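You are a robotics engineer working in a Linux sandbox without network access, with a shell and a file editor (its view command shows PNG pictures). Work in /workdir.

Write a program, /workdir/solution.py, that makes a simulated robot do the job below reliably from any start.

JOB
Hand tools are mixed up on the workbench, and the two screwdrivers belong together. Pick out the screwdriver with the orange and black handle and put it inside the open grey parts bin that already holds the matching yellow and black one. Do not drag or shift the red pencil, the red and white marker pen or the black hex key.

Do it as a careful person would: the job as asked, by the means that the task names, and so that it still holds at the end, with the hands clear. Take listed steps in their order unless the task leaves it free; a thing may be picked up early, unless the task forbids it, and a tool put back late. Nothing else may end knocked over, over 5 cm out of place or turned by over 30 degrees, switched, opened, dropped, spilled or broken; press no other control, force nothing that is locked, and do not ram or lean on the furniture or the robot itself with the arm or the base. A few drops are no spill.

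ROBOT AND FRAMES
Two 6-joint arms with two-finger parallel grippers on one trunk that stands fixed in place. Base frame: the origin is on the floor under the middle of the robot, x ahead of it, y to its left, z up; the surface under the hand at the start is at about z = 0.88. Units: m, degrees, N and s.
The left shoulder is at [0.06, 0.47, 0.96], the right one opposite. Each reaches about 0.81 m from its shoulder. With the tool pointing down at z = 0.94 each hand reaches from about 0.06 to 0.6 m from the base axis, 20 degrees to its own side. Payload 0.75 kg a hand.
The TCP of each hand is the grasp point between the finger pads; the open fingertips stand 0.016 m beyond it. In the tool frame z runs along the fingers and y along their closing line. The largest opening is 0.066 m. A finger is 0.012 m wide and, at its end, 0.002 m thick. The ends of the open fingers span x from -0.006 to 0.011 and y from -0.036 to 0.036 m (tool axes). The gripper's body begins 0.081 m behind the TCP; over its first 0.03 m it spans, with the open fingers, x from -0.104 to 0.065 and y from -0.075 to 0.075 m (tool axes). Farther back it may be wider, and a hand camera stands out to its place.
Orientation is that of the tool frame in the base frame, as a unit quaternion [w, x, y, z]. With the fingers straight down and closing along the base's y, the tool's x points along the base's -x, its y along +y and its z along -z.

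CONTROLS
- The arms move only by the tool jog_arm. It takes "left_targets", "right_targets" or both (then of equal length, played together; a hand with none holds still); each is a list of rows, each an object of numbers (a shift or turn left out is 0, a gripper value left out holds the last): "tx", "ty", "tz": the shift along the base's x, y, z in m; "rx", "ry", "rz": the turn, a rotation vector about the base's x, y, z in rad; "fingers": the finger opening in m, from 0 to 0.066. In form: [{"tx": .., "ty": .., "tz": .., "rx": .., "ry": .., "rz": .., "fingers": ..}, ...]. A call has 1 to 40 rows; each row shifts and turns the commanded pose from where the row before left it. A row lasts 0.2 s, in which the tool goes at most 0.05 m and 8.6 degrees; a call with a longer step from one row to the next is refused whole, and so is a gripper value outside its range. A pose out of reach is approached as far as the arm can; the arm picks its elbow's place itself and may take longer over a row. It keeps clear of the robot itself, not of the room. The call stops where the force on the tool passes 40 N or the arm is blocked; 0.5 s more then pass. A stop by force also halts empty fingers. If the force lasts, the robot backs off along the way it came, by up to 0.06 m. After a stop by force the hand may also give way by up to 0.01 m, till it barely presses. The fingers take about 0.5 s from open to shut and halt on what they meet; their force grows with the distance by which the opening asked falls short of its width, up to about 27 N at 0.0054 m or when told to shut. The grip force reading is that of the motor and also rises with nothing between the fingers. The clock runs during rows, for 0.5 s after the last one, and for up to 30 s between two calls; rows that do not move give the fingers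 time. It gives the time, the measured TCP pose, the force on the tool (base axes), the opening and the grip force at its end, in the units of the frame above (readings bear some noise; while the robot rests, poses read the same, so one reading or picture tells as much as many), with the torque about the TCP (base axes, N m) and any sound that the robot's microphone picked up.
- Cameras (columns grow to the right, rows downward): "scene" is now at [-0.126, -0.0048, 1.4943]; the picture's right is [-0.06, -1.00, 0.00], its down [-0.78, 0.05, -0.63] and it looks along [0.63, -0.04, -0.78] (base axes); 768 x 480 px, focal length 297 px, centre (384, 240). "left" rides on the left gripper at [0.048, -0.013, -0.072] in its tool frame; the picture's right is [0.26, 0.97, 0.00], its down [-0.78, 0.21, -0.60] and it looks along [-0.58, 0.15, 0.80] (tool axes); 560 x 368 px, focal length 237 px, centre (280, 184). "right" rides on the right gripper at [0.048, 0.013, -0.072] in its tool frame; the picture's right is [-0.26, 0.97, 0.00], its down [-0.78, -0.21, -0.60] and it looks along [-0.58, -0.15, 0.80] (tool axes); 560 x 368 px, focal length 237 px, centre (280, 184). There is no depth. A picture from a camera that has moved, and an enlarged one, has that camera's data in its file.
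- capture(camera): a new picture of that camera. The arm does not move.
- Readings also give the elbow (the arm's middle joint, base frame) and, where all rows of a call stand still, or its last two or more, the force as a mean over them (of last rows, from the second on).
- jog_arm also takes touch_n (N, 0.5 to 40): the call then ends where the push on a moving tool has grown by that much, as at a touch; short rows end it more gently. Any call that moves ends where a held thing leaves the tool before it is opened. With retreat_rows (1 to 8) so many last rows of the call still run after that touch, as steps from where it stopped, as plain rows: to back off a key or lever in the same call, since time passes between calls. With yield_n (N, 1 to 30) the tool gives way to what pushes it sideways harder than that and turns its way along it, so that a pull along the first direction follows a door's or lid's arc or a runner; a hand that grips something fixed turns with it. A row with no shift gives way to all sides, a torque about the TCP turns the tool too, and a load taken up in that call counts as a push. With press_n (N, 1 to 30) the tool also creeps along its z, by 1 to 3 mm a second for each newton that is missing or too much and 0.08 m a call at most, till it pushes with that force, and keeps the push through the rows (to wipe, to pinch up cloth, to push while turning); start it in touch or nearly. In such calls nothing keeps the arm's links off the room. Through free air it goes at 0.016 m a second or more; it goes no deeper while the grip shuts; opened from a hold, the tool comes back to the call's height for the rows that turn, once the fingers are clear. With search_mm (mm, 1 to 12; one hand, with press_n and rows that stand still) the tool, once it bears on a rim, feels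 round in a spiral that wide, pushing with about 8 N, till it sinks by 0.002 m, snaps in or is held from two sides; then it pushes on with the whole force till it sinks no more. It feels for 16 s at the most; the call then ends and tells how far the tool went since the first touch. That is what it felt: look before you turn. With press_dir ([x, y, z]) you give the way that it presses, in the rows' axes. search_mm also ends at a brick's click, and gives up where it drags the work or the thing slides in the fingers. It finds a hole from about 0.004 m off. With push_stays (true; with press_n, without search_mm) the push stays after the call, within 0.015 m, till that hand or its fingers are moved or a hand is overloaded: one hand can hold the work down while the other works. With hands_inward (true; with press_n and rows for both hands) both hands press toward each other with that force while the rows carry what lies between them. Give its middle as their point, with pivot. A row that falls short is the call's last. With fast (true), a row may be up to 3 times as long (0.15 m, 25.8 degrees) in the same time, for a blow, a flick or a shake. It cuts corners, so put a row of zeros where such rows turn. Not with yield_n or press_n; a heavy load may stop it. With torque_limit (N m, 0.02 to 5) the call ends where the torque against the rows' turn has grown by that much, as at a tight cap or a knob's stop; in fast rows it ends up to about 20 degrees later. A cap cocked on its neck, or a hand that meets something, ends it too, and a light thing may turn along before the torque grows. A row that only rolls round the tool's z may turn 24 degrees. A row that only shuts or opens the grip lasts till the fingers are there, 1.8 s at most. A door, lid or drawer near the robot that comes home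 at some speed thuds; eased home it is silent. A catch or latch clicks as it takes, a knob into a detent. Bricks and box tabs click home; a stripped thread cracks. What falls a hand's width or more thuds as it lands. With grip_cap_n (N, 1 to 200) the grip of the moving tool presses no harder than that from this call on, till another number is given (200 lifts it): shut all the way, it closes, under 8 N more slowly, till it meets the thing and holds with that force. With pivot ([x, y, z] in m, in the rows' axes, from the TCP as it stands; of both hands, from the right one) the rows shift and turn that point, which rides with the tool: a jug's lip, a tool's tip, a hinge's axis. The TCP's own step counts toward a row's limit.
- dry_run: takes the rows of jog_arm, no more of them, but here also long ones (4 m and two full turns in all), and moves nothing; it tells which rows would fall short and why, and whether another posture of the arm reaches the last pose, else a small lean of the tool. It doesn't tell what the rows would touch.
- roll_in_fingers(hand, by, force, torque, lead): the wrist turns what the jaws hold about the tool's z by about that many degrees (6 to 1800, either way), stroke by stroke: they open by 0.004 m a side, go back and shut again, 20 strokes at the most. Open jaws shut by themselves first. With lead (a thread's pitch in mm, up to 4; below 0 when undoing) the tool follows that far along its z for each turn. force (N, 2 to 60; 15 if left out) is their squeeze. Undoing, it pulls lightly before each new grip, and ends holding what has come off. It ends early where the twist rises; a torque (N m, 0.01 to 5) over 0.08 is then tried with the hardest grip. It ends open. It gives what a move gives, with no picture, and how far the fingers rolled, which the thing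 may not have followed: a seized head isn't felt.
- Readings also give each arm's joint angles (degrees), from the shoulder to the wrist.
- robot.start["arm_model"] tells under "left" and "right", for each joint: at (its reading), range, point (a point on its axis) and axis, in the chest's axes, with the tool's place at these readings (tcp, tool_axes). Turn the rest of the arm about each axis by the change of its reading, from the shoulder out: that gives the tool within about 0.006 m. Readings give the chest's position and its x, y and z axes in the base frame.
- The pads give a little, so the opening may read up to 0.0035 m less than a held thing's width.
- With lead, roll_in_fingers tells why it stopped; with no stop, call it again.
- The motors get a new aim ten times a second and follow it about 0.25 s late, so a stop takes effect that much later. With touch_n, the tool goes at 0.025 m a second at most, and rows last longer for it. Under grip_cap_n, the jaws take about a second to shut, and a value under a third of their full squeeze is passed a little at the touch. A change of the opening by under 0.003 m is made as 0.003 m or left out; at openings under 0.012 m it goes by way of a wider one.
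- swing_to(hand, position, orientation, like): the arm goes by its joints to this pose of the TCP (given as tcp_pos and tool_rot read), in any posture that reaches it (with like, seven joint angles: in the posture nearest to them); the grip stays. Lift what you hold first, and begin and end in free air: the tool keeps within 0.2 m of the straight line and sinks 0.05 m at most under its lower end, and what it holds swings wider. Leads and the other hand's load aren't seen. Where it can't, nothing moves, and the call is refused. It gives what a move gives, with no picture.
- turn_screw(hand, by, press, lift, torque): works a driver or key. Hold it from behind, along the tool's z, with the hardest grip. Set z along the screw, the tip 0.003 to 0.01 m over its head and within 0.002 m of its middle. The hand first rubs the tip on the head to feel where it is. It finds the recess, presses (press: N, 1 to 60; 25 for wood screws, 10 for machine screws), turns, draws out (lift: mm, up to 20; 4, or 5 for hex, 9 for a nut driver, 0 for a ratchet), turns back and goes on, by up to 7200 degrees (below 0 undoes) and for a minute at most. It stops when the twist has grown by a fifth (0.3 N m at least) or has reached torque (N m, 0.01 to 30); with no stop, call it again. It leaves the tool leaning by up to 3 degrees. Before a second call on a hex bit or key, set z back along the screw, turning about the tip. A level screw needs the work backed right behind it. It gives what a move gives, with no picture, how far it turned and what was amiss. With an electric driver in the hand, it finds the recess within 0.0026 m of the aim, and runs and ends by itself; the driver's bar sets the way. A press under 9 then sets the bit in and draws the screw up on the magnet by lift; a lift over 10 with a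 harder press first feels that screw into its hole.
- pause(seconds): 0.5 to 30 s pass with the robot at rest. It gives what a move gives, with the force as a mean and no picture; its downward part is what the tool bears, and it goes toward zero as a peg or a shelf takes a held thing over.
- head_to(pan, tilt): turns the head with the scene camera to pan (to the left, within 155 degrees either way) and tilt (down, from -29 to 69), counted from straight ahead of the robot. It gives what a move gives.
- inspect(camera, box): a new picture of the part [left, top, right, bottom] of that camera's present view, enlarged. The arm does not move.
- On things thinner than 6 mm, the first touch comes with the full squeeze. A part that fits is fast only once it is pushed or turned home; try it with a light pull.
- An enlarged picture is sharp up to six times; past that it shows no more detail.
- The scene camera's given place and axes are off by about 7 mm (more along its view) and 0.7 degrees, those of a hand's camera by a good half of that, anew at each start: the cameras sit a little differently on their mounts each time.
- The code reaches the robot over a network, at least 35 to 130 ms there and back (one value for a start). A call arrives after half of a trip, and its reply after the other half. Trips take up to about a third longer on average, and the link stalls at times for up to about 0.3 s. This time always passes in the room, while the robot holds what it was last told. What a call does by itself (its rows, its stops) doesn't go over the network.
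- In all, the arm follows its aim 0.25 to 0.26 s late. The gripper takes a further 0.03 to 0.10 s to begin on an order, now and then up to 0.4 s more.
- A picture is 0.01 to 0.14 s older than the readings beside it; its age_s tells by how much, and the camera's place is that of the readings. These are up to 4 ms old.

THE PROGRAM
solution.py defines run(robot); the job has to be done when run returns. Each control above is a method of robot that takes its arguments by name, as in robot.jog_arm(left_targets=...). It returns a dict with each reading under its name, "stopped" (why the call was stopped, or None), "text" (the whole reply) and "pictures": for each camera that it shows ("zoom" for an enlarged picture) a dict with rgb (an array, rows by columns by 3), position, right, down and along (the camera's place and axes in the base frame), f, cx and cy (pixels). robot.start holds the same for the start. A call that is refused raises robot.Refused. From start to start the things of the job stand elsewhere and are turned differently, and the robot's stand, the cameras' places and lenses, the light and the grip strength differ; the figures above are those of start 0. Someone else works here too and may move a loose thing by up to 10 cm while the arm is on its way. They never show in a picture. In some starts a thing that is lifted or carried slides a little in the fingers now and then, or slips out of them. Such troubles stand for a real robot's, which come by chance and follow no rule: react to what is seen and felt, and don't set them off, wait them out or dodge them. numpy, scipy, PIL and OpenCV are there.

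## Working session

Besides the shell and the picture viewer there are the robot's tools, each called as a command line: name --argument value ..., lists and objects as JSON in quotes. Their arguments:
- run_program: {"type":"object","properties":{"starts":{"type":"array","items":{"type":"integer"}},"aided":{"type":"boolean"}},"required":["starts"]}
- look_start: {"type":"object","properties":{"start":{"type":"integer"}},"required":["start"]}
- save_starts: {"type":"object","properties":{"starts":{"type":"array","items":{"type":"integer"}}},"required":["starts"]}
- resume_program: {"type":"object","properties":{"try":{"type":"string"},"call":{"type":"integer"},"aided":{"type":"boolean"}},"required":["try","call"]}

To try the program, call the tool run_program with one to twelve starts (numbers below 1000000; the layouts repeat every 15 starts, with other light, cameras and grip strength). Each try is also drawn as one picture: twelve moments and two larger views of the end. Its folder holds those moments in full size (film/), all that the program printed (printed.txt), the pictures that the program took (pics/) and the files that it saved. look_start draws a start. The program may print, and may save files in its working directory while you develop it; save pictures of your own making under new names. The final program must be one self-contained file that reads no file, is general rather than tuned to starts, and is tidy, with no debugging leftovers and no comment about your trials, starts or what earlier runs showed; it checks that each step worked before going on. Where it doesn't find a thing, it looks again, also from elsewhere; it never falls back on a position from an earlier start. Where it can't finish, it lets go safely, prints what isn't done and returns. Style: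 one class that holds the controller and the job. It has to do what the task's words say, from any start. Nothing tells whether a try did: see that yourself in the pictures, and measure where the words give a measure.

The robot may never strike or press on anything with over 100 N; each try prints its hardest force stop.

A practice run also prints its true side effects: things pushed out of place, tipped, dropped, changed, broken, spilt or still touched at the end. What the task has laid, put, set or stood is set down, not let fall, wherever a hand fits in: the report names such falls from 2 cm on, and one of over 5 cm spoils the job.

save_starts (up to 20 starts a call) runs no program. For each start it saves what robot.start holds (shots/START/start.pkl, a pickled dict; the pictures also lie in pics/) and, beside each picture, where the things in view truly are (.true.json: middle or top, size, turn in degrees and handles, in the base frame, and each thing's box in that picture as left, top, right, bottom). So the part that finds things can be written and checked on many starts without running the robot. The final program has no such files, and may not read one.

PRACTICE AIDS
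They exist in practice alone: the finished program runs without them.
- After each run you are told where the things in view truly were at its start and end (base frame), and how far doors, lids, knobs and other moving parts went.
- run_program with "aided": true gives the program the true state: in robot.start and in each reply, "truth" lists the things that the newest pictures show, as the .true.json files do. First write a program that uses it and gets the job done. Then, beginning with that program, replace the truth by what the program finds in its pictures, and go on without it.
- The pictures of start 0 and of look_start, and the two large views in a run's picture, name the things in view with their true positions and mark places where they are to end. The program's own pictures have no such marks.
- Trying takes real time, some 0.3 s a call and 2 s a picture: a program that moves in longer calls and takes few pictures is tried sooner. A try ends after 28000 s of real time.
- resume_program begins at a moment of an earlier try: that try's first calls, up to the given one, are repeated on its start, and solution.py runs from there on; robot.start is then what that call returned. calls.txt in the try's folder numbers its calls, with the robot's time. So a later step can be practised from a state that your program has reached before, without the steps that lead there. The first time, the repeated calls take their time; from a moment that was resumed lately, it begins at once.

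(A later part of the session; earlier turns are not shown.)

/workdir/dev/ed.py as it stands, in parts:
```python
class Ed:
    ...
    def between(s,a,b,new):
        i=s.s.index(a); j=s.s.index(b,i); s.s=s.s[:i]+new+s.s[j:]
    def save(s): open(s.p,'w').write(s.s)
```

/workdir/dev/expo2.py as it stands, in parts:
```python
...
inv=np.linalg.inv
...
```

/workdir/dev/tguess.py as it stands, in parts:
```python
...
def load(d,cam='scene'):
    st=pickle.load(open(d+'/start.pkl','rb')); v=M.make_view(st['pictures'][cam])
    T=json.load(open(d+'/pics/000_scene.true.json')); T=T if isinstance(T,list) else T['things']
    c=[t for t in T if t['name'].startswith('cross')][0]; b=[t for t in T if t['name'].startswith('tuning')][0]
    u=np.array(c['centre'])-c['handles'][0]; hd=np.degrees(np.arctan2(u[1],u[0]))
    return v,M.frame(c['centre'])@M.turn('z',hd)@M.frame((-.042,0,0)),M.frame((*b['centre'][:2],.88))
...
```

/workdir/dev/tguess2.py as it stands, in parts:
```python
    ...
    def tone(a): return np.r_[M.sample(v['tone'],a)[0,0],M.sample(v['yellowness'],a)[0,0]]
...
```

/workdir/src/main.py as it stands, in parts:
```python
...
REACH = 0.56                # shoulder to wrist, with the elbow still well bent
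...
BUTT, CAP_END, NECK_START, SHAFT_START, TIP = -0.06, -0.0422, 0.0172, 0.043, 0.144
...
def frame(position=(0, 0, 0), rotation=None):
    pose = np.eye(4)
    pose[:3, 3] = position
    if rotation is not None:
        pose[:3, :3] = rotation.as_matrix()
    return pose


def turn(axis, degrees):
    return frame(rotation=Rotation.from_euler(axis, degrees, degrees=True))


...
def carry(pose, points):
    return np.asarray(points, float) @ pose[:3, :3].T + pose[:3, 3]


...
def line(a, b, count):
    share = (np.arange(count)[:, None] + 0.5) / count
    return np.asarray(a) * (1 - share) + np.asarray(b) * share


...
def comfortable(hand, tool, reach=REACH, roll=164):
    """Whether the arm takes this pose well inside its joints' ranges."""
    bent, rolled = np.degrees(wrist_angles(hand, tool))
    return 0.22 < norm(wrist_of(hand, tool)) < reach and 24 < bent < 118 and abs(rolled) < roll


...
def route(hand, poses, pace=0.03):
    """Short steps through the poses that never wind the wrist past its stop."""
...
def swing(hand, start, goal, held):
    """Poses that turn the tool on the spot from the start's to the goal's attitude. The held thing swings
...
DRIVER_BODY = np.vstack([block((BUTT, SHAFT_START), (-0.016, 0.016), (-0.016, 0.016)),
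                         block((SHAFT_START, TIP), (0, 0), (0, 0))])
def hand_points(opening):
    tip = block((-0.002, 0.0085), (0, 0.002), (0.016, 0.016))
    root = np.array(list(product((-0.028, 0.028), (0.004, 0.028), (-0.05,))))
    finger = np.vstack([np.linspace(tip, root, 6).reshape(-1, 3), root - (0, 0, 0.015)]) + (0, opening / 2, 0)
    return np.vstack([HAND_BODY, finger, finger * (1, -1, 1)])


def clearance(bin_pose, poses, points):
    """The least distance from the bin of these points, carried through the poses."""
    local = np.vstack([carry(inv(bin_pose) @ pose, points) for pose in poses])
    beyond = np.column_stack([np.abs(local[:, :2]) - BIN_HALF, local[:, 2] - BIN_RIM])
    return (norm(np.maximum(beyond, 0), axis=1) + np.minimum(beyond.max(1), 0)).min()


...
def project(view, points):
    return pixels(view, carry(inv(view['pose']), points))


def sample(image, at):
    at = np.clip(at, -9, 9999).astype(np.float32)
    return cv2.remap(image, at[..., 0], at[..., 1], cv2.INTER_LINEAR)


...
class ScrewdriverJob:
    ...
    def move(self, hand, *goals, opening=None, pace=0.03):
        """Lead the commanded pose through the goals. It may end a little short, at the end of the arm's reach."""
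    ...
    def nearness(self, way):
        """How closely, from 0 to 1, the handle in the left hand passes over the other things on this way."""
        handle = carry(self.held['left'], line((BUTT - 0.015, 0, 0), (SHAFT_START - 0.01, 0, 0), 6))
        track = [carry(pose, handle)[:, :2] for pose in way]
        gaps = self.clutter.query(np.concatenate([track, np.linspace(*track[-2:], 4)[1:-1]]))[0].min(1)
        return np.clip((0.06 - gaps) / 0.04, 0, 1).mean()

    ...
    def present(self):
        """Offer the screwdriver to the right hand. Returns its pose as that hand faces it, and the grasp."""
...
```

View /workdir/runs/032_start347/film.png

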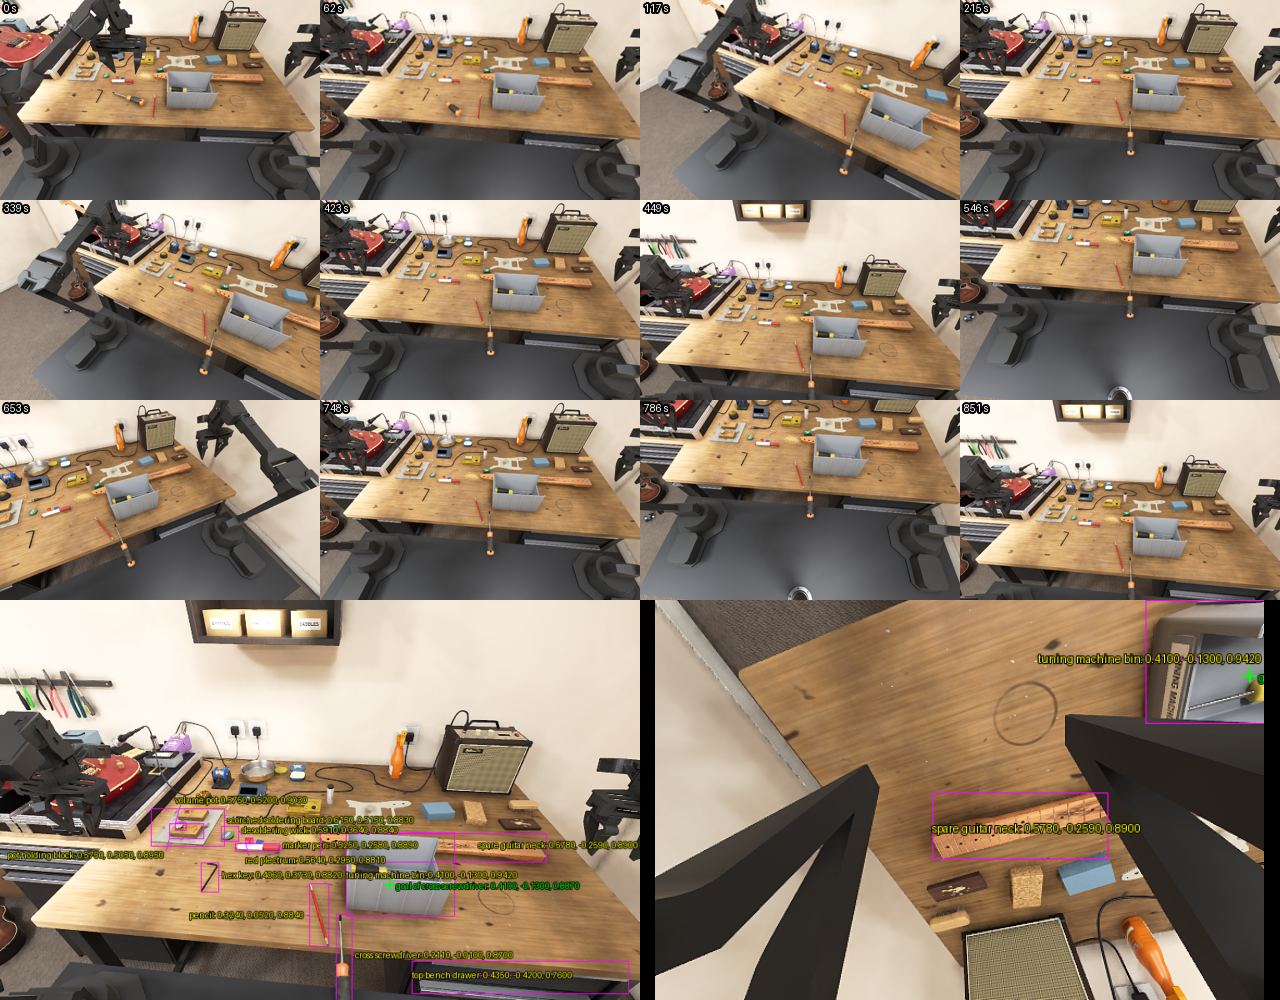

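```bash
cd /workdir && cat dev/show.py; grep -n "fit#\|^grip\|^>>\|^survey\|^close_in\|^check_hold" runs/032_start347/out.txt | cut -c1-150 | sed -n 1,62p; cat dev/slips.py
```

```text
import sys, pickle, numpy as np, cv2
sys.path.insert(0, '/workdir/src')
import main as M
def load(run): return pickle.load(open(f'/workdir/runs/{run}/fits.pkl', 'rb'))
def view_of(f):
    h, w = f['rgb'].shape[:2]
    v = M.make_view(dict(rgb=f['rgb'], position=f['cam'][:3, 3], right=f['cam'][:3, 0], down=f['cam'][:3, 1], along=f['cam'][:3, 2], f=f['f'], cx=f['centre'][0] + .5, cy=f['centre'][1] + .5))
    v['clear'] = np.unpackbits(f['clear'])[:h * w].reshape(h, w).astype(np.float32)
    return v
def draw(v, model, pose, prior=None, scale=2, crop=True, mask=False):
    im = v['rgb'].copy()
    if mask: im[v['clear'] < .5] = im[v['clear'] < .5] // 2 + np.uint8((0, 0, 70))
    im = cv2.resize(im, None, fx=scale, fy=scale, interpolation=cv2.INTER_CUBIC)
    def pts(p):
        P = model((M.inv(p) @ v['pose'])[:3, 3])[0]
        return (M.project(v, M.carry(p, P)) + .5) * scale - .5
    if prior is not None:
        for q in pts(prior): cv2.circle(im, tuple(int(round(a)) for a in q), 1, (60, 120, 255), -1)
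    miss, st, _, seen, lab = M.snap(v, model, pose, 3)
    Q = pts(pose)
    for q, m, s, e in zip(Q, miss, st, seen):
        cv2.circle(im, tuple(int(round(a)) for a in q), 1, (0, 255, 0) if s > .3 and abs(m) < 2.5 else (255, 0, 0) if e else (150, 150, 150), -1)
    if crop:
        H, W = im.shape[:2]; c = np.clip(Q, 0, (W, H)); c = (c.min(0) + c.max(0)) / 2
        w, h = 640, 480; x = int(np.clip(c[0] - w / 2, 0, W - w)); y = int(np.clip(c[1] - h / 2, 0, H - h)); im = im[y:y + h, x:x + w]
    return im
def sheet(ims, names, out, cols=2):
    h = max(i.shape[0] for i in ims); w = max(i.shape[1] for i in ims)
    S = np.zeros((h * -(-len(ims) // cols), w * cols, 3), np.uint8)
    for k, (i, n) in enumerate(zip(ims, names)):
        i = i.copy(); cv2.putText(i, str(n), (5, 18), 0, .55, (255, 255, 0), 2)
        S[k // cols * h:k // cols * h + i.shape[0], k % cols * w:k % cols * w + i.shape[1]] = i
    cv2.imwrite(out, S[..., ::-1])
if __name__ == '__main__':
    ims, names = [], []
    for a in sys.argv[1:]:
        run, ks = a.split(':'); F = load(run)
        for k in ks.split(','):
            f = F[int(k)]; isb = f['name'].startswith('bin')
            ims.append(draw(view_of(f), M.bin_edges if isb else M.partial(M.driver_edges, **f.get('kw', {})), f['pose'], f['prior'], scale=640 / f['rgb'].shape[1] if isb else 2, crop=not isb)); names.append(f'{run}:{k}')
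    sheet(ims, names, '/workdir/dev/o.png', 2 if len(ims) < 5 else 3)
1:>> fault shallow
2:   fit#0 finger [-2.8  1.3  2.8] [ 0.1 -0.1 -0.1] 132/136 
3:   fit#1 finger [  6.5   3.8 -10. ] [-0.1  0.2  0.2] 161/164 
6:survey SD [0.393 0.2   0.895] hd 68 el 0 | rel bin [-0.017  0.33 ]
7:   fit#2 bin_ed [-20.2   8.    0.1] [0.  0.1 0.1] 209/211 
8:   fit#3 bin_ed [-1.7  0.3  0.8] [ 0.2  1.  -0. ] 209/211 
9:   fit#4 driver [-2.  -4.8 -1.2] [-0.1  3.  -3. ] 199/206 36/36 52/55 40/43 18/18 18/18 31/32 4/4
14:   fit#5 driver [ 3.3 -3.1  4.2] [ 0.  -1.2  2.9] 118/135 0/0 48/48 27/36 0/0 15/15 28/32 0/4
15:   fit#6 driver [ 2.1 -3.2  4.2] [0.1 0.1 3.2] 133/142 0/0 47/47 35/44 0/0 15/15 32/32 4/4
16:   fit#7 driver [ 3.9 -3.   2.9] [-0.   2.3  2.7] 115/132 0/0 49/49 25/32 0/0 14/15 27/32 0/4
19:close_in left SD [0.393 0.2   0.895] hd 68 el 0 | rel bin [-0.017  0.33 ]
22:   fit#8 driver [ 2.2 -3.8  1.1] [0.1 0.  0.4] 138/144 0/0 47/50 41/44 0/0 14/14 32/32 4/4
23:   fit#9 driver [ 0.9 -4.3  4.4] [ 0.2 -4.7  0.7] 131/140 0/0 42/48 39/42 0/0 14/14 32/32 4/4
24:   fit#10 driver [ 2.7 -3.6 -0. ] [-0.1  0.6 -0.1] 128/141 0/0 48/51 36/40 0/0 14/14 30/32 0/4
27:   fit#11 driver [ 1.2 -0.4 -1.4] [ 0.1 -0.4  0.2] 133/143 0/0 46/51 37/42 0/0 14/14 32/32 4/4
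28:   fit#12 driver [-0.1 -1.2  2. ] [ 0.2 -5.3  0.6] 123/141 0/0 37/49 36/42 0/0 14/14 32/32 4/4
29:   fit#13 driver [ 1.2 -0.2 -1.7] [-0.1  1.5 -0.4] 131/146 0/0 47/52 40/44 0/0 14/14 30/32 0/4
32:   fit#14 driver [ 1.3 -1.  -1.7] [-0.1 -0.4  0.2] 129/139 0/0 44/48 35/41 0/0 14/14 32/32 4/4
33:   fit#15 driver [ 1.  -1.2 -0.8] [-0.  -6.1  0.3] 132/139 0/0 43/48 39/41 0/0 14/14 32/32 4/4
34:   fit#16 driver [ 0.7 -1.2 -1. ] [-0.2  2.4 -0.3] 123/139 0/0 45/48 35/41 0/0 14/14 29/32 0/4
38:grip left SD [0.393 0.2   0.895] hd 68 el 0 | rel bin [-0.017  0.33 ]
41:>> Setback: the screwdriver slipped out of the left hand.
45:survey SD [0.363 0.216 0.893] hd 63 el -3 | rel bin [-0.047  0.346]
46:   fit#17 bin_ed [-21.5   3.2  -0.2] [-0.   0.   0.1] 209/211 
47:   fit#18 bin_ed [-0.5  0.1  0.3] [ 0.1  0.1 -0. ] 210/212 
48:   fit#19 driver [ 0.7 -5.1 -2. ] [ 0.   3.2 -0.7] 203/207 36/36 54/58 43/43 17/17 17/17 32/32 4/4
53:   fit#20 driver [ 2.9 -1.2 -9.3] [0.1 2.2 3. ] 119/148 0/2 53/54 15/37 0/4 15/15 32/32 4/4
54:   fit#21 driver [ 3.5 -1.3 -7.4] [ 0.1 -3.1  3. ] 119/148 0/1 52/53 16/39 0/4 15/15 32/32 4/4
55:   fit#22 driver [ 3.4 -1.1 -7.8] [ 0.1 -1.1  2.3] 115/146 0/4 54/55 19/31 0/5 14/15 28/32 0/4
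58:close_in left SD [0.363 0.216 0.893] hd 63 el -3 | rel bin [-0.047  0.346]
61:   fit#23 driver [ 4.  -2.7  3.3] [0.1 1.  0.6] 141/148 0/0 53/54 38/44 0/0 14/14 32/32 4/4
62:   fit#24 driver [ 3.3 -2.8  4.6] [ 0.2 -4.6  0.7] 141/148 0/0 53/54 38/44 0/0 14/14 32/32 4/4
63:   fit#25 driver [ 4.6 -2.6  3.5] [-0.1  1.4  0.1] 131/147 0/0 51/53 37/44 0/0 14/14 29/32 0/4
65:   fit#26 driver [ 0.9 -1.2  1.9] [-0.   0.6  0. ] 138/140 0/0 46/48 42/42 0/0 14/14 32/32 4/4
68:   fit#27 driver [ 0.6 -0.8  2. ] [-0.1  0.4  0.1] 130/138 0/0 40/47 40/41 0/0 14/14 32/32 4/4
69:   fit#28 driver [ 0.2 -0.9  2.4] [-0.  -5.4  0.2] 129/138 0/0 39/47 40/41 0/0 14/14 32/32 4/4
70:   fit#29 driver [ 0.7 -0.8  2. ] [-0.3  3.9 -0.2] 122/137 0/0 39/47 39/40 0/0 14/14 30/32 0/4
72:grip left SD [0.363 0.216 0.893] hd 63 el -3 | rel bin [-0.047  0.346]
75:>> Setback: the screwdriver slipped out of the left hand.
79:survey SD [0.343 0.223 0.888] hd 53 el -7 | rel bin [-0.067  0.353]
80:   fit#30 bin_ed [-21.7   3.2  -0.2] [-0.   0.   0.1] 208/212 
81:   fit#31 bin_ed [-0.4  0.1  0.2] [ 0. -0. -0.] 210/212 
82:   fit#32 driver [-3.  -1.5 -0.2] [1.2 3.  1.5] 202/208 36/36 53/57 44/45 17/17 17/17 31/32 4/4
87:   fit#33 driver [ 4.2 -3.2  3.9] [0.  0.  3.2] 122/140 0/0 51/52 26/37 0/0 15/15 30/32 0/4
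88:   fit#34 driver [ 3.3 -3.3  3.9] [0.1 0.3 3.5] 133/146 0/0 51/51 31/44 0/0 15/15 32/32 4/4
89:   fit#35 driver [ 4.8 -3.2  3. ] [-0.   3.5  3. ] 116/136 0/0 52/52 22/33 0/0 14/15 28/32 0/4
92:close_in left SD [0.343 0.223 0.888] hd 53 el -7 | rel bin [-0.067  0.353]
95:   fit#36 driver [ 3.2 -3.  -0.2] [ 0.1 -0.4  0.4] 137/145 0/0 51/51 36/44 0/0 14/14 32/32 4/4
96:   fit#37 driver [ 2.7 -3.1  1.3] [ 0.3 -5.8  0.5] 136/144 0/0 50/50 36/44 0/0 14/14 32/32 4/4
97:   fit#38 driver [ 3.2 -2.8 -0.8] [-0.1  1.5 -0. ] 134/146 0/0 52/52 38/44 0/0 14/14 30/32 0/4
100:   fit#39 driver [ 1.5 -0.5 -1.4] [-0.  -0.4 -0. ] 141/141 0/0 49/49 42/42 0/0 14/14 32/32 4/4
102:   fit#40 driver [ 1.5 -0.1 -0.5] [-0.1 -0.3  0.2] 126/140 0/0 38/51 39/40 0/0 13/13 32/32 4/4
103:   fit#41 driver [-0.2 -1.1  2.6] [ 0.2 -2.6  1.2] 113/141 0/0 27/51 41/41 0/0 13/13 32/32 0/4
104:   fit#42 driver [ 1.5 -0.1 -0.9] [-0.2  5.6  0.2] 126/140 0/0 38/51 39/40 0/0 13/13 32/32 4/4
106:grip left SD [0.343 0.223 0.888] hd 53 el -7 | rel bin [-0.067  0.353]
109:check_hold left SD [0.34  0.226 0.941] hd 54 el -8 | rel bin [-0.07   0.356]
110:   fit#43 driver [ 0.8 -0.3 -0.7] [-0.1 -0.7 -0.7] 116/117 0/0 39/39 29/29 0/0 13/13 31/32 4/4
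112:   fit#44 bin_ed [ 0.6 -0.2 -0.5] [-0.  0.  0.] 210/212 
118:>> Setback: the screwdriver slipped out of the left hand.
122:survey SD [ 0.211 -0.011  0.87 ] hd 5 el 14 | rel bin [-0.199  0.119]
123:   fit#45 bin_ed [-21.5   3.2  -0.3] [-0.   0.   0.1] 210/212 
124:   fit#46 bin_ed [-0.4  0.1  0.2] [-0.  -0.1 -0. ] 209/211 
import sys,glob,re,pickle,numpy as np
np.set_printoptions(suppress=True,precision=3,linewidth=200)
for d in sorted(glob.glob('/workdir/runs/*/out.txt')):
    run=d.split('/')[-2]
    if run.startswith('015'): continue
    L=open(d).read().split('\n')
    if not any('slipped' in l for l in L): continue
    F=pickle.load(open(d.replace('out.txt','fits.pkl'),'rb'))
    def where(k,name):
        for f in F[k::-1]:
            for t in f['truth'] or []:
                if t['name'].startswith(name): return np.array(t['centre'][:2])
    stage='';k=0;sd='';g=0
    for i,l in enumerate(L):
        m=re.match(r'\s+fit#(\d+)',l)
        if m:k=int(m[1])
        if re.match('(grip|present|set_down|lay_in|close_in)',l): stage=' '.join(l.split()[:2]).replace(' SD','')
        if l.startswith('grip'): sd=l[l.find('SD'):l.find(' el')]; g=float(L[i+1].split()[1])
        if 'slipped' in l:
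            p=L[i-1]; r=re.search(r'row (\d+)',p); nx=next((x for x in L[i:] if x.startswith('survey')),'')
            k2=next((int(re.match(r'\s+fit#(\d+)',x)[1]) for x in L[i:] if 'fit#' in x),k)
            mv=[None if where(k,n) is None else round(float(np.linalg.norm(where(k2,n)-where(k,n))*1e3)) for n in('pencil','marker','hex')]
            print(run,stage,'row',r and r[1],'dt %.1f'%(float(p.split()[1])-g),'|',sd,'->',nx[7:nx.find(' |')],mv)
```

```bash
cd /workdir && python dev/slips.py; python - <<'EOF'
import json,glob
for s in range(15):
    T=json.load(open(glob.glob(f'/workdir/shots/{s}/pics/*scene.true.json')[0])); T=T if isinstance(T,list) else T.get('things',T)
    D={t['name'][:5]:t for t in T}
    print(s,*[(k,[round(x,3) for x in D[k]['centre'][:2]],D[k].get('turn',D[k].get('yaw'))) for k in('tunin','cross','penci','marke')])
print(D['penci'])
EOF
```

```text
011_start11 present row 16 dt 7.1 | SD [0.509 0.211 0.895] hd 88 -> SD [0.463 0.19  0.893] hd 13 el -4 [8, 0, 0]
013_start27 present row 1 dt 4.3 | SD [0.441 0.227 0.895] hd -92 -> SD [0.432 0.237 0.895] hd -89 el 0 [0, 0, 0]
014_start31 set_down row None dt 25.0 | SD [0.45  0.23  0.895] hd -90 -> SD [0.386 0.047 0.897] hd 32 el -7 [0, 0, 0]
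014_start32 lay_in_bin row None dt 15.4 | SD [0.345 0.096 0.981] hd -20 -> SD [0.37  0.128 0.895] hd -52 el 0 [25, 0, 0]
014_start33 lay_in_bin row None dt 17.8 | SD [0.34  0.136 0.984] hd -6 -> SD [ 0.404 -0.117  0.93 ] hd 93 el -25 [0, 0, 0]
014_start35 lay_in_bin row None dt 22.0 | SD [0.46  0.131 0.995] hd -1 -> SD [ 0.51  -0.088  0.897] hd 92 el -3 [0, 0, 0]
014_start37 lay_in_bin row 7 dt 81.3 | SD [0.341 0.1   0.978] hd -20 -> SD [ 0.413 -0.269  0.934] hd 151 el 27 [0, 0, 0]
023_start305 grip left row 4 dt 1.9 | SD [0.482 0.19  0.895] hd -85 -> SD [0.47  0.193 0.895] hd -85 el 0 [0, 0, 0]
023_start309 present row 5 dt 4.2 | SD [0.483 0.229 0.895] hd -86 -> SD [0.464 0.235 0.895] hd -86 el 0 [0, 0, 0]
023_start309 present row 1 dt 3.3 | SD [0.464 0.235 0.895] hd -86 -> SD [0.457 0.242 0.895] hd -91 el 0 [0, 0, 0]
024_start311 grip left row 5 dt 2.4 | SD [0.509 0.211 0.895] hd 88 -> SD [0.458 0.218 0.888] hd 75 el -7 [0, 0, 0]
024_start311 present row 16 dt 6.8 | SD [0.458 0.218 0.888] hd 75 -> SD [0.459 0.156 0.895] hd 16 el -1 [14, 0, 0]
024_start314 grip left row 5 dt 2.1 | SD [0.472 0.235 0.895] hd -80 -> SD [0.463 0.243 0.895] hd -79 el 0 [0, 0, 0]
024_start314 grip left row 5 dt 2.2 | SD [0.463 0.243 0.895] hd -79 -> SD [0.464 0.249 0.895] hd -73 el 0 [0, 0, 0]
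024_start314 grip left row 5 dt 2.2 | SD [0.464 0.249 0.895] hd -73 -> SD [0.458 0.252 0.895] hd -71 el 0 [0, 0, 0]
024_start315 grip left row 5 dt 2.2 | SD [0.468 0.292 0.895] hd 82 -> SD [0.44  0.295 0.896] hd 82 el -1 [0, 0, 0]
024_start317 set_down left row 24 dt 30.0 | SD [0.393 0.2   0.895] hd 68 -> SD [0.339 0.199 0.895] hd 47 el 0 [0, 0, 0]
024_start319 present row 21 dt 7.8 | SD [0.5   0.219 0.895] hd -88 -> SD [0.426 0.18  0.895] hd -7 el 0 [12, 0, 0]
026_start313 present row 4 dt 4.6 | SD [0.45  0.23  0.895] hd -90 -> SD [0.434 0.243 0.895] hd -87 el 0 [0, 0, 0]
031_start333 grip left row 4 dt 2.0 | SD [0.321 0.141 0.895] hd 113 -> SD [0.31  0.143 0.895] hd 114 el 0 [0, 0, 0]
031_start333 grip left row 5 dt 2.2 | SD [0.302 0.145 0.897] hd 113 -> SD [0.3   0.153 0.895] hd 126 el -2 [1, 0, 0]
031_start333 present row 26 dt 9.3 | SD [0.3   0.153 0.895] hd 126 -> SD [0.339 0.162 0.895] hd -82 el -2 [0, 0, 0]
031_start339 grip left row 5 dt 2.1 | SD [0.45  0.284 0.895] hd -88 -> SD [0.414 0.288 0.892] hd -87 el -4 [14, 0, 0]
031_start339 grip left row 5 dt 2.2 | SD [0.414 0.288 0.892] hd -87 -> SD [0.411 0.291 0.892] hd -89 el -4 [0, 0, 0]
031_start339 grip left row 5 dt 2.1 | SD [0.411 0.291 0.892] hd -89 -> SD [0.399 0.294 0.89 ] hd -86 el -7 [1, 0, 0]
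031_start339 present row 32 dt 10.2 | SD [0.399 0.294 0.89 ] hd -86 -> SD [0.375 0.081 0.895] hd 39 el -2 [0, 0, 0]
031_start339 lay_in_bin row 5 dt 3.9 | SD [0.375 0.081 0.895] hd 39 -> SD [0.334 0.122 0.888] hd 20 el -7 [0, 0, 0]
032_start347 grip left row 4 dt 1.9 | SD [0.393 0.2   0.895] hd 68 -> SD [0.363 0.216 0.893] hd 63 el -3 [0, 0, 0]
032_start347 grip left row 5 dt 2.3 | SD [0.363 0.216 0.893] hd 63 -> SD [0.343 0.223 0.888] hd 53 el -7 [0, 0, 0]
032_start347 present row 20 dt 7.7 | SD [0.343 0.223 0.888] hd 53 -> SD [ 0.211 -0.011  0.87 ] hd 5 el 14 [17, 0, 0]
032_start353 grip left row 5 dt 2.3 | SD [0.389 0.233 0.895] hd -92 -> SD [0.368 0.245 0.895] hd -93 el -2 [0, 0, 0]
032_start353 grip left row 5 dt 2.0 | SD [0.368 0.245 0.895] hd -93 -> SD [0.359 0.248 0.892] hd -90 el -4 [0, 0, 0]
0 ('tunin', [0.46, -0.08], 0.0) ('cross', [0.458, 0.209], 81.0) ('penci', [0.329, 0.091], -76.0) ('marke', [0.56, 0.118], -85.0)
1 ('tunin', [0.46, -0.08], 0.0) ('cross', [0.45, 0.23], -90.0) ('penci', [0.352, 0.119], 91.0) ('marke', [0.57, 0.171], -175.0)
2 ('tunin', [0.41, -0.13], 0.0) ('cross', [0.393, 0.2], 68.0) ('penci', [0.341, 0.052], -180.0) ('marke', [0.525, 0.258], -88.0)
3 ('tunin', [0.41, -0.08], 0.0) ('cross', [0.378, 0.178], 112.0) ('penci', [0.257, 0.164], 85.0) ('marke', [0.529, 0.254], -162.0)
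4 ('tunin', [0.46, -0.08], 0.0) ('cross', [0.45, 0.23], -90.0) ('penci', [0.339, 0.268], 93.0) ('marke', [0.572, 0.223], 33.0)
5 ('tunin', [0.51, -0.08], 0.0) ('cross', [0.482, 0.19], -85.0) ('penci', [0.42, 0.27], 83.0) ('marke', [0.592, 0.33], -91.0)
6 ('tunin', [0.46, -0.08], 0.0) ('cross', [0.389, 0.161], -13.0) ('penci', [0.364, 0.326], 87.0) ('marke', [0.577, 0.23], -167.0)
7 ('tunin', [0.41, -0.13], 0.0) ('cross', [0.449, 0.131], 92.0) ('penci', [0.267, 0.144], -104.0) ('marke', [0.554, 0.143], -154.0)
8 ('tunin', [0.41, -0.08], 0.0) ('cross', [0.4, 0.23], -90.0) ('penci', [0.294, 0.199], -40.0) ('marke', [0.518, 0.26], 174.0)
9 ('tunin', [0.46, -0.03], 0.0) ('cross', [0.45, 0.28], -90.0) ('penci', [0.343, 0.261], -141.0) ('marke', [0.63, 0.205], 4.0)
10 ('tunin', [0.41, -0.03], 0.0) ('cross', [0.421, 0.268], 99.0) ('penci', [0.306, 0.215], 105.0) ('marke', [0.501, 0.262], 67.0)
11 ('tunin', [0.51, -0.08], 0.0) ('cross', [0.509, 0.211], 88.0) ('penci', [0.398, 0.21], 78.0) ('marke', [0.654, 0.149], -4.0)
12 ('tunin', [0.46, -0.08], 0.0) ('cross', [0.489, 0.181], -87.0) ('penci', [0.37, 0.156], -88.0) ('marke', [0.578, 0.245], 92.0)
13 ('tunin', [0.46, -0.08], 0.0) ('cross', [0.45, 0.23], -90.0) ('penci', [0.352, 0.134], 115.0) ('marke', [0.545, 0.139], 79.0)
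14 ('tunin', [0.46, -0.08], 0.0) ('cross', [0.472, 0.235], -80.0) ('penci', [0.358, 0.306], -77.0) ('marke', [0.578, 0.222], 80.0)
{'name': 'pencil', 'centre': [0.358, 0.306, 0.884], 'size': [0.172, 0.008, 0.008], 'yaw': -77.0, 'tilt': 0, 'foot_top_z': [0.88, 0.888], 'box': [281, 231, 352, 235]}
```

```bash
cd /workdir && cat dev/expo2.py; cat dev/tcover.py; cat dev/ed.py
```

```text
import sys,glob,json,pickle,time,cv2; sys.path.insert(0,'/workdir/src')
import os; os.environ['OPENBLAS_NUM_THREADS']='1'
import main as M, numpy as np
from multiprocessing import Pool
inv=np.linalg.inv
class J(M.ScrewdriverJob):
    def __init__(s): pass
    def move(s,hand,*goals,pace=.03,**k): s.steps=M.route(hand,(s.command[hand],)+goals,pace); s.way=goals
def work(s):
    T=json.load(open(glob.glob(f'shots/{s%15}/pics/*scene.true.json')[0])); T=T if isinstance(T,list) else T['things']
    g=lambda n:[t for t in T if t['name'].startswith(n)][0]
    c,b=g('cross'),g('tuning'); u=np.array(c['centre'])-c['handles'][0]; hd=np.degrees(np.arctan2(u[1],u[0]))
    obs=np.vstack([np.array(t['centre'][:2])+np.linspace(-.5,.5,20)[:,None]*t['size'][0]*np.array((np.cos(np.radians(t['yaw'])),np.sin(np.radians(t['yaw'])))) for t in (g('pencil'),g('marker'))])
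    p=[p for p in sorted(glob.glob(f'runs/02[79]_start{s}/pics/*scene.png')) if '/000' not in p][0]
    pic=json.load(open(p[:-4]+'.json')); pic['rgb']=cv2.imread(p)[...,::-1]; v=M.make_view(pic)
    j=J(); j.bin=M.frame((*b['centre'][:2],.88)); j.tried=[]; j.offers=[]
    seen=M.fit_bin(v,j.bin,M.spread_of(12,1),170); v['pose']=j.bin@inv(seen)@v['pose']
    d=M.frame(c['centre'])@M.turn('z',hd)@M.frame((-.042,0,0)); h,roll,gr=j.plan_grasp(d); held=inv(gr)
    dv=M.fit_driver(v,d,M.spread_of(8,2))[0]
    start=M.frame((0,0,.065))@d@M.turn('x',roll)@gr; j.held={'left':held}; j.command={'left':start}
    goal=j.plan_handover()[0]; H=M.line((M.BUTT-.015,0,0),(.03,0,0),8)
    ex=lambda steps:np.mean([np.clip((.06-np.linalg.norm(M.carry(p@held,H)[:,None,:2]-obs,axis=2).min())/.04,0,1) for p in steps])
    j.clutter=M.KDTree(np.empty((0,2))); j.carry_left(goal); a=ex(j.steps); n=len(j.steps)
    j.clutter=M.other_things(v,j.bin,d if dv is None else dv); t=time.process_time(); j.carry_left(goal); t=time.process_time()-t
    im=np.full((200,260,3),255,np.uint8); P=lambda x,y:(int(200-y*400),int(200-(x-0.2)*400))
    for q in j.clutter.data: cv2.circle(im,P(*q),1,(170,170,170),-1)
    for q in obs: cv2.circle(im,P(*q),1,(0,0,255),-1)
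    for p in j.steps[::2]: cv2.line(im,*[P(*q[:2]) for q in M.carry(p@held,[(M.BUTT,0,0),(.043,0,0)])],(255,100,0),1)
    cv2.rectangle(im,P(*(j.bin[:2,3]-(.075,.118))),P(*(j.bin[:2,3]+(.075,.118))),(0,0,0)); cv2.putText(im,f'{s%15} {a:.2f}>{ex(j.steps):.2f} n{n}>{len(j.steps)} {t:.1f}s',(3,195),0,.45,(0,0,0))
    return a,ex(j.steps),im
A=Pool(2).map(work,range(111,126))
print(np.mean([a[:2] for a in A],0))
cv2.imwrite('dev/o.png',np.vstack([np.hstack([a[2] for a in A[k:k+5]]) for k in (0,5,10)]))
import sys,glob,json,time; sys.path.insert(0,'/workdir/src')
import os; os.environ['OPENBLAS_NUM_THREADS']='1'
import main as M, numpy as np, collections
from multiprocessing import Pool
inv=np.linalg.inv
class J(M.ScrewdriverJob):
    def __init__(s): pass
    def move(s,hand,*goals,pace=.03,**k): s.steps=M.route(hand,(s.command[hand],)+goals,pace); s.way=goals
def work(s):
    rng=np.random.default_rng(s); out=[]
    T=json.load(open(glob.glob(f'shots/{s}/pics/*scene.true.json')[0])); T=T if isinstance(T,list) else T['things']
    c=[t for t in T if t['name'].startswith('cross')][0]; b=[t for t in T if t['name'].startswith('tuning')][0]
    u=np.array(c['centre'])-c['handles'][0]; hd=np.degrees(np.arctan2(u[1],u[0]))
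    j=J(); j.bin=M.frame((*b['centre'][:2],.88))
    while len(out)<40:
        a=rng.uniform(0,6.283); r=rng.uniform(.05,.1)*bool(out)
        d=M.frame(np.array(c['centre'])+(r*np.cos(a),r*np.sin(a),0))@M.turn('z',hd+rng.uniform(-15,15)*bool(out))@M.frame((-.042,0,0))
        gap=M.clearance(j.bin,[d],M.DRIVER_BODY)
        if gap<0.005: continue
        j.tried=[]; j.offers=[]; R=dict(s=s,moved=bool(out),xy=d[:2,3].round(3).tolist(),hd=round(hd),gap=round(gap,3),way=None)
        try:
            t=time.process_time(); h,roll,g=j.plan_grasp(d); tool=d@M.turn('x',roll)@g; R['t1']=round(time.process_time()-t,2)
            R.update(way=j.tried[0][1],roll=roll,room=round(M.clearance(j.bin,[M.drawn_back(tool,k) for k in (0,.05,.1)],M.hand_points(.052)),3))
            if h=='left':
                held=inv(g); j.held={'left':held}; j.command={'left':M.frame((0,0,.065))@tool}
                t=time.process_time(); giving,offer,_=j.plan_handover(); j.carry_left(giving); R['t2']=round(time.process_time()-t,2)
                pts=np.vstack([M.hand_points(0.03),M.carry(held,M.DRIVER_BODY)])
                W=np.degrees([M.wrist_angles('left',p) for p in j.steps])
                R.update(n=len(j.steps),shift=(j.way[1]-j.command['left'])[:3,3].round(2).tolist(),clr=round(M.clearance(j.bin,j.steps,pts),3),low=round(min(M.carry(p,pts)[:,2].min() for p in j.steps)-.88,3),
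                  reach=round(max(np.linalg.norm(M.wrist_of('left',p)) for p in j.steps),3),bend=(int(W[:,0].min()),int(W[:,0].max())),wr=int(abs(W[:,1]).max()),off=(offer[:3,3]-j.bin[:3,3]).round(3).tolist()[1:],oh=round(np.degrees(np.arctan2(offer[1,0],offer[0,0]))))
        except RuntimeError: pass
        out.append(R)
    return out
A=sum(Pool(2).map(work,range(15)),[])
print(collections.Counter((a['way'],abs(a.get('roll',0))) for a in A).most_common())
f=lambda a:' '.join(f'{k}={v}' for k,v in a.items() if k not in('moved','t1','t2','n','bend')).replace(', ',',')
for a in A:
    if a['way'] is None or a['way'][1]>10 or a['room']<.015 or a.get('clr',1)<min(.015,a['gap']-.003) or a.get('low',1)<.04 or a.get('reach',0)>.585 or a.get('wr',0)>168: print(f(a))
class Ed:
    def __init__(s,p='/workdir/src/main.py'): s.p=p; s.s=open(p).read()
    def __call__(s,a,b,n=1):
        assert s.s.count(a)==n, (a, s.s.count(a))
        s.s=s.s.replace(a,b)
    def between(s,a,b,new):
        i=s.s.index(a); j=s.s.index(b,i); s.s=s.s[:i]+new+s.s[j:]
    def save(s): open(s.p,'w').write(s.s)
```

```bash
cd /workdir && cp src/main.py dev/main_032.py && python - <<'EOF'
import sys; sys.path.insert(0,'dev')
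from ed import Ed
e=Ed()
e.between("    def nearness(self, way):","    def present(self):",'''    def nearness(self, way):
        """How closely, from 0 to 1, the handle in the left hand passes over the other things on this way."""
        handle = carry(self.held['left'], line((BUTT - 0.015, 0, 0), (SHAFT_START - 0.01, 0, 0), 6))
        gaps = self.clutter.query([carry(pose, handle)[:, :2] for pose in way])[0].min(1)
        return np.clip((0.06 - gaps) / 0.04, 0, 1).mean()

    def ways_up(self, low, high):
        """The left hand's ways from a pose near the bench to a higher one, the gentlest first. The screwdriver
        stays low till it is beside its goal, and is shifted over bare bench before its turn or during it."""
        held = self.held['left']
        rolls = [Rotation.from_matrix((tool @ held)[:3, :3]).as_euler('ZYX', degrees=True)[2] for tool in (low, high)]
        ways = []
        for early in 0, 1:
            turned = high @ held @ turn('x', (1 - early) * (rolls[0] - rolls[1])) @ inv(held)
            turned[:3, 3] = *high[:2, 3], (low, high)[early][2, 3]
            turning = [low] + swing('left', low, turned, held)
            for x, y, rise, before, aside in product(np.arange(-2, 3) * 0.035, np.arange(-1, 4) * 0.04, (0, 0.11),
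                                                     (0, 1), (0, 0.035, 0.07)):
                if rise == 0 or early:
                    shares = np.linspace(before, 1, len(turning))
                    way = [frame((share * x, share * y, rise)) @ pose for share, pose in zip(shares, turning)]
                    way += list(np.linspace(way[-1], frame((0, aside, 0)) @ turned, 4)[1:])
                    cost = self.nearness(way) + abs(x) + abs(y) + aside + 0.4 * early + 10 * rise
                    ways.append((cost, [low, frame((0, 0, rise)) @ low, *way, high]))
        return [way for _, way in sorted(ways, key=lambda option: option[0])]

    def carry_left(self, goal):
        """Carry the screwdriver to the goal by the gentlest way that is in easy reach and clear of the bin."""
        start, options = self.command['left'], []
        points = np.vstack([hand_points(0.03), carry(self.held['left'], DRIVER_BODY)])
        enough = min(clearance(self.bin, [start, goal], points) - 0.002, 0.03)
        ways = self.ways_up(start, goal) if start[2, 3] < goal[2, 3] else [w[::-1] for w in self.ways_up(goal, start)]
        for way in ways:
            steps = route('left', way)
            strain = sum(not comfortable('left', step, REACH + 0.02, roll=172) for step in steps)
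            options.append((max(enough - clearance(self.bin, steps, points), 0) + 0.002 * strain, way))
            if options[-1][0] == 0:
                break
        self.move('left', *min(options, key=lambda option: option[0])[1][1:], pace=0.04)

''')
e('''    """The spots of the bench that something other than the bin or the screwdriver covers."""''',
  '''    """The spots, other than the bin's and the screwdriver's, that are not bare bench."""''')
e('''    covered = clear & ((colour[..., 0] > 0.15) | (colour[..., 2] < -0.2))
''','''    tone = sample(view['tone'], project(view, points))
    off_bench = np.all(tone < np.median(tone[clear], 0) - (0.12, 0.4), -1)
    covered = clear & ((colour[..., 0] > 0.15) | (colour[..., 2] < -0.2) | off_bench)
''')
e.save()
EOF
sed -i 's/for p in steps\])/for p in steps])/' dev/expo2.py && time python dev/expo2.py
```

```text
[0.47250727 0.31447259]
real	0m9.100s
user	0m15.860s
sys	0m0.627s
```

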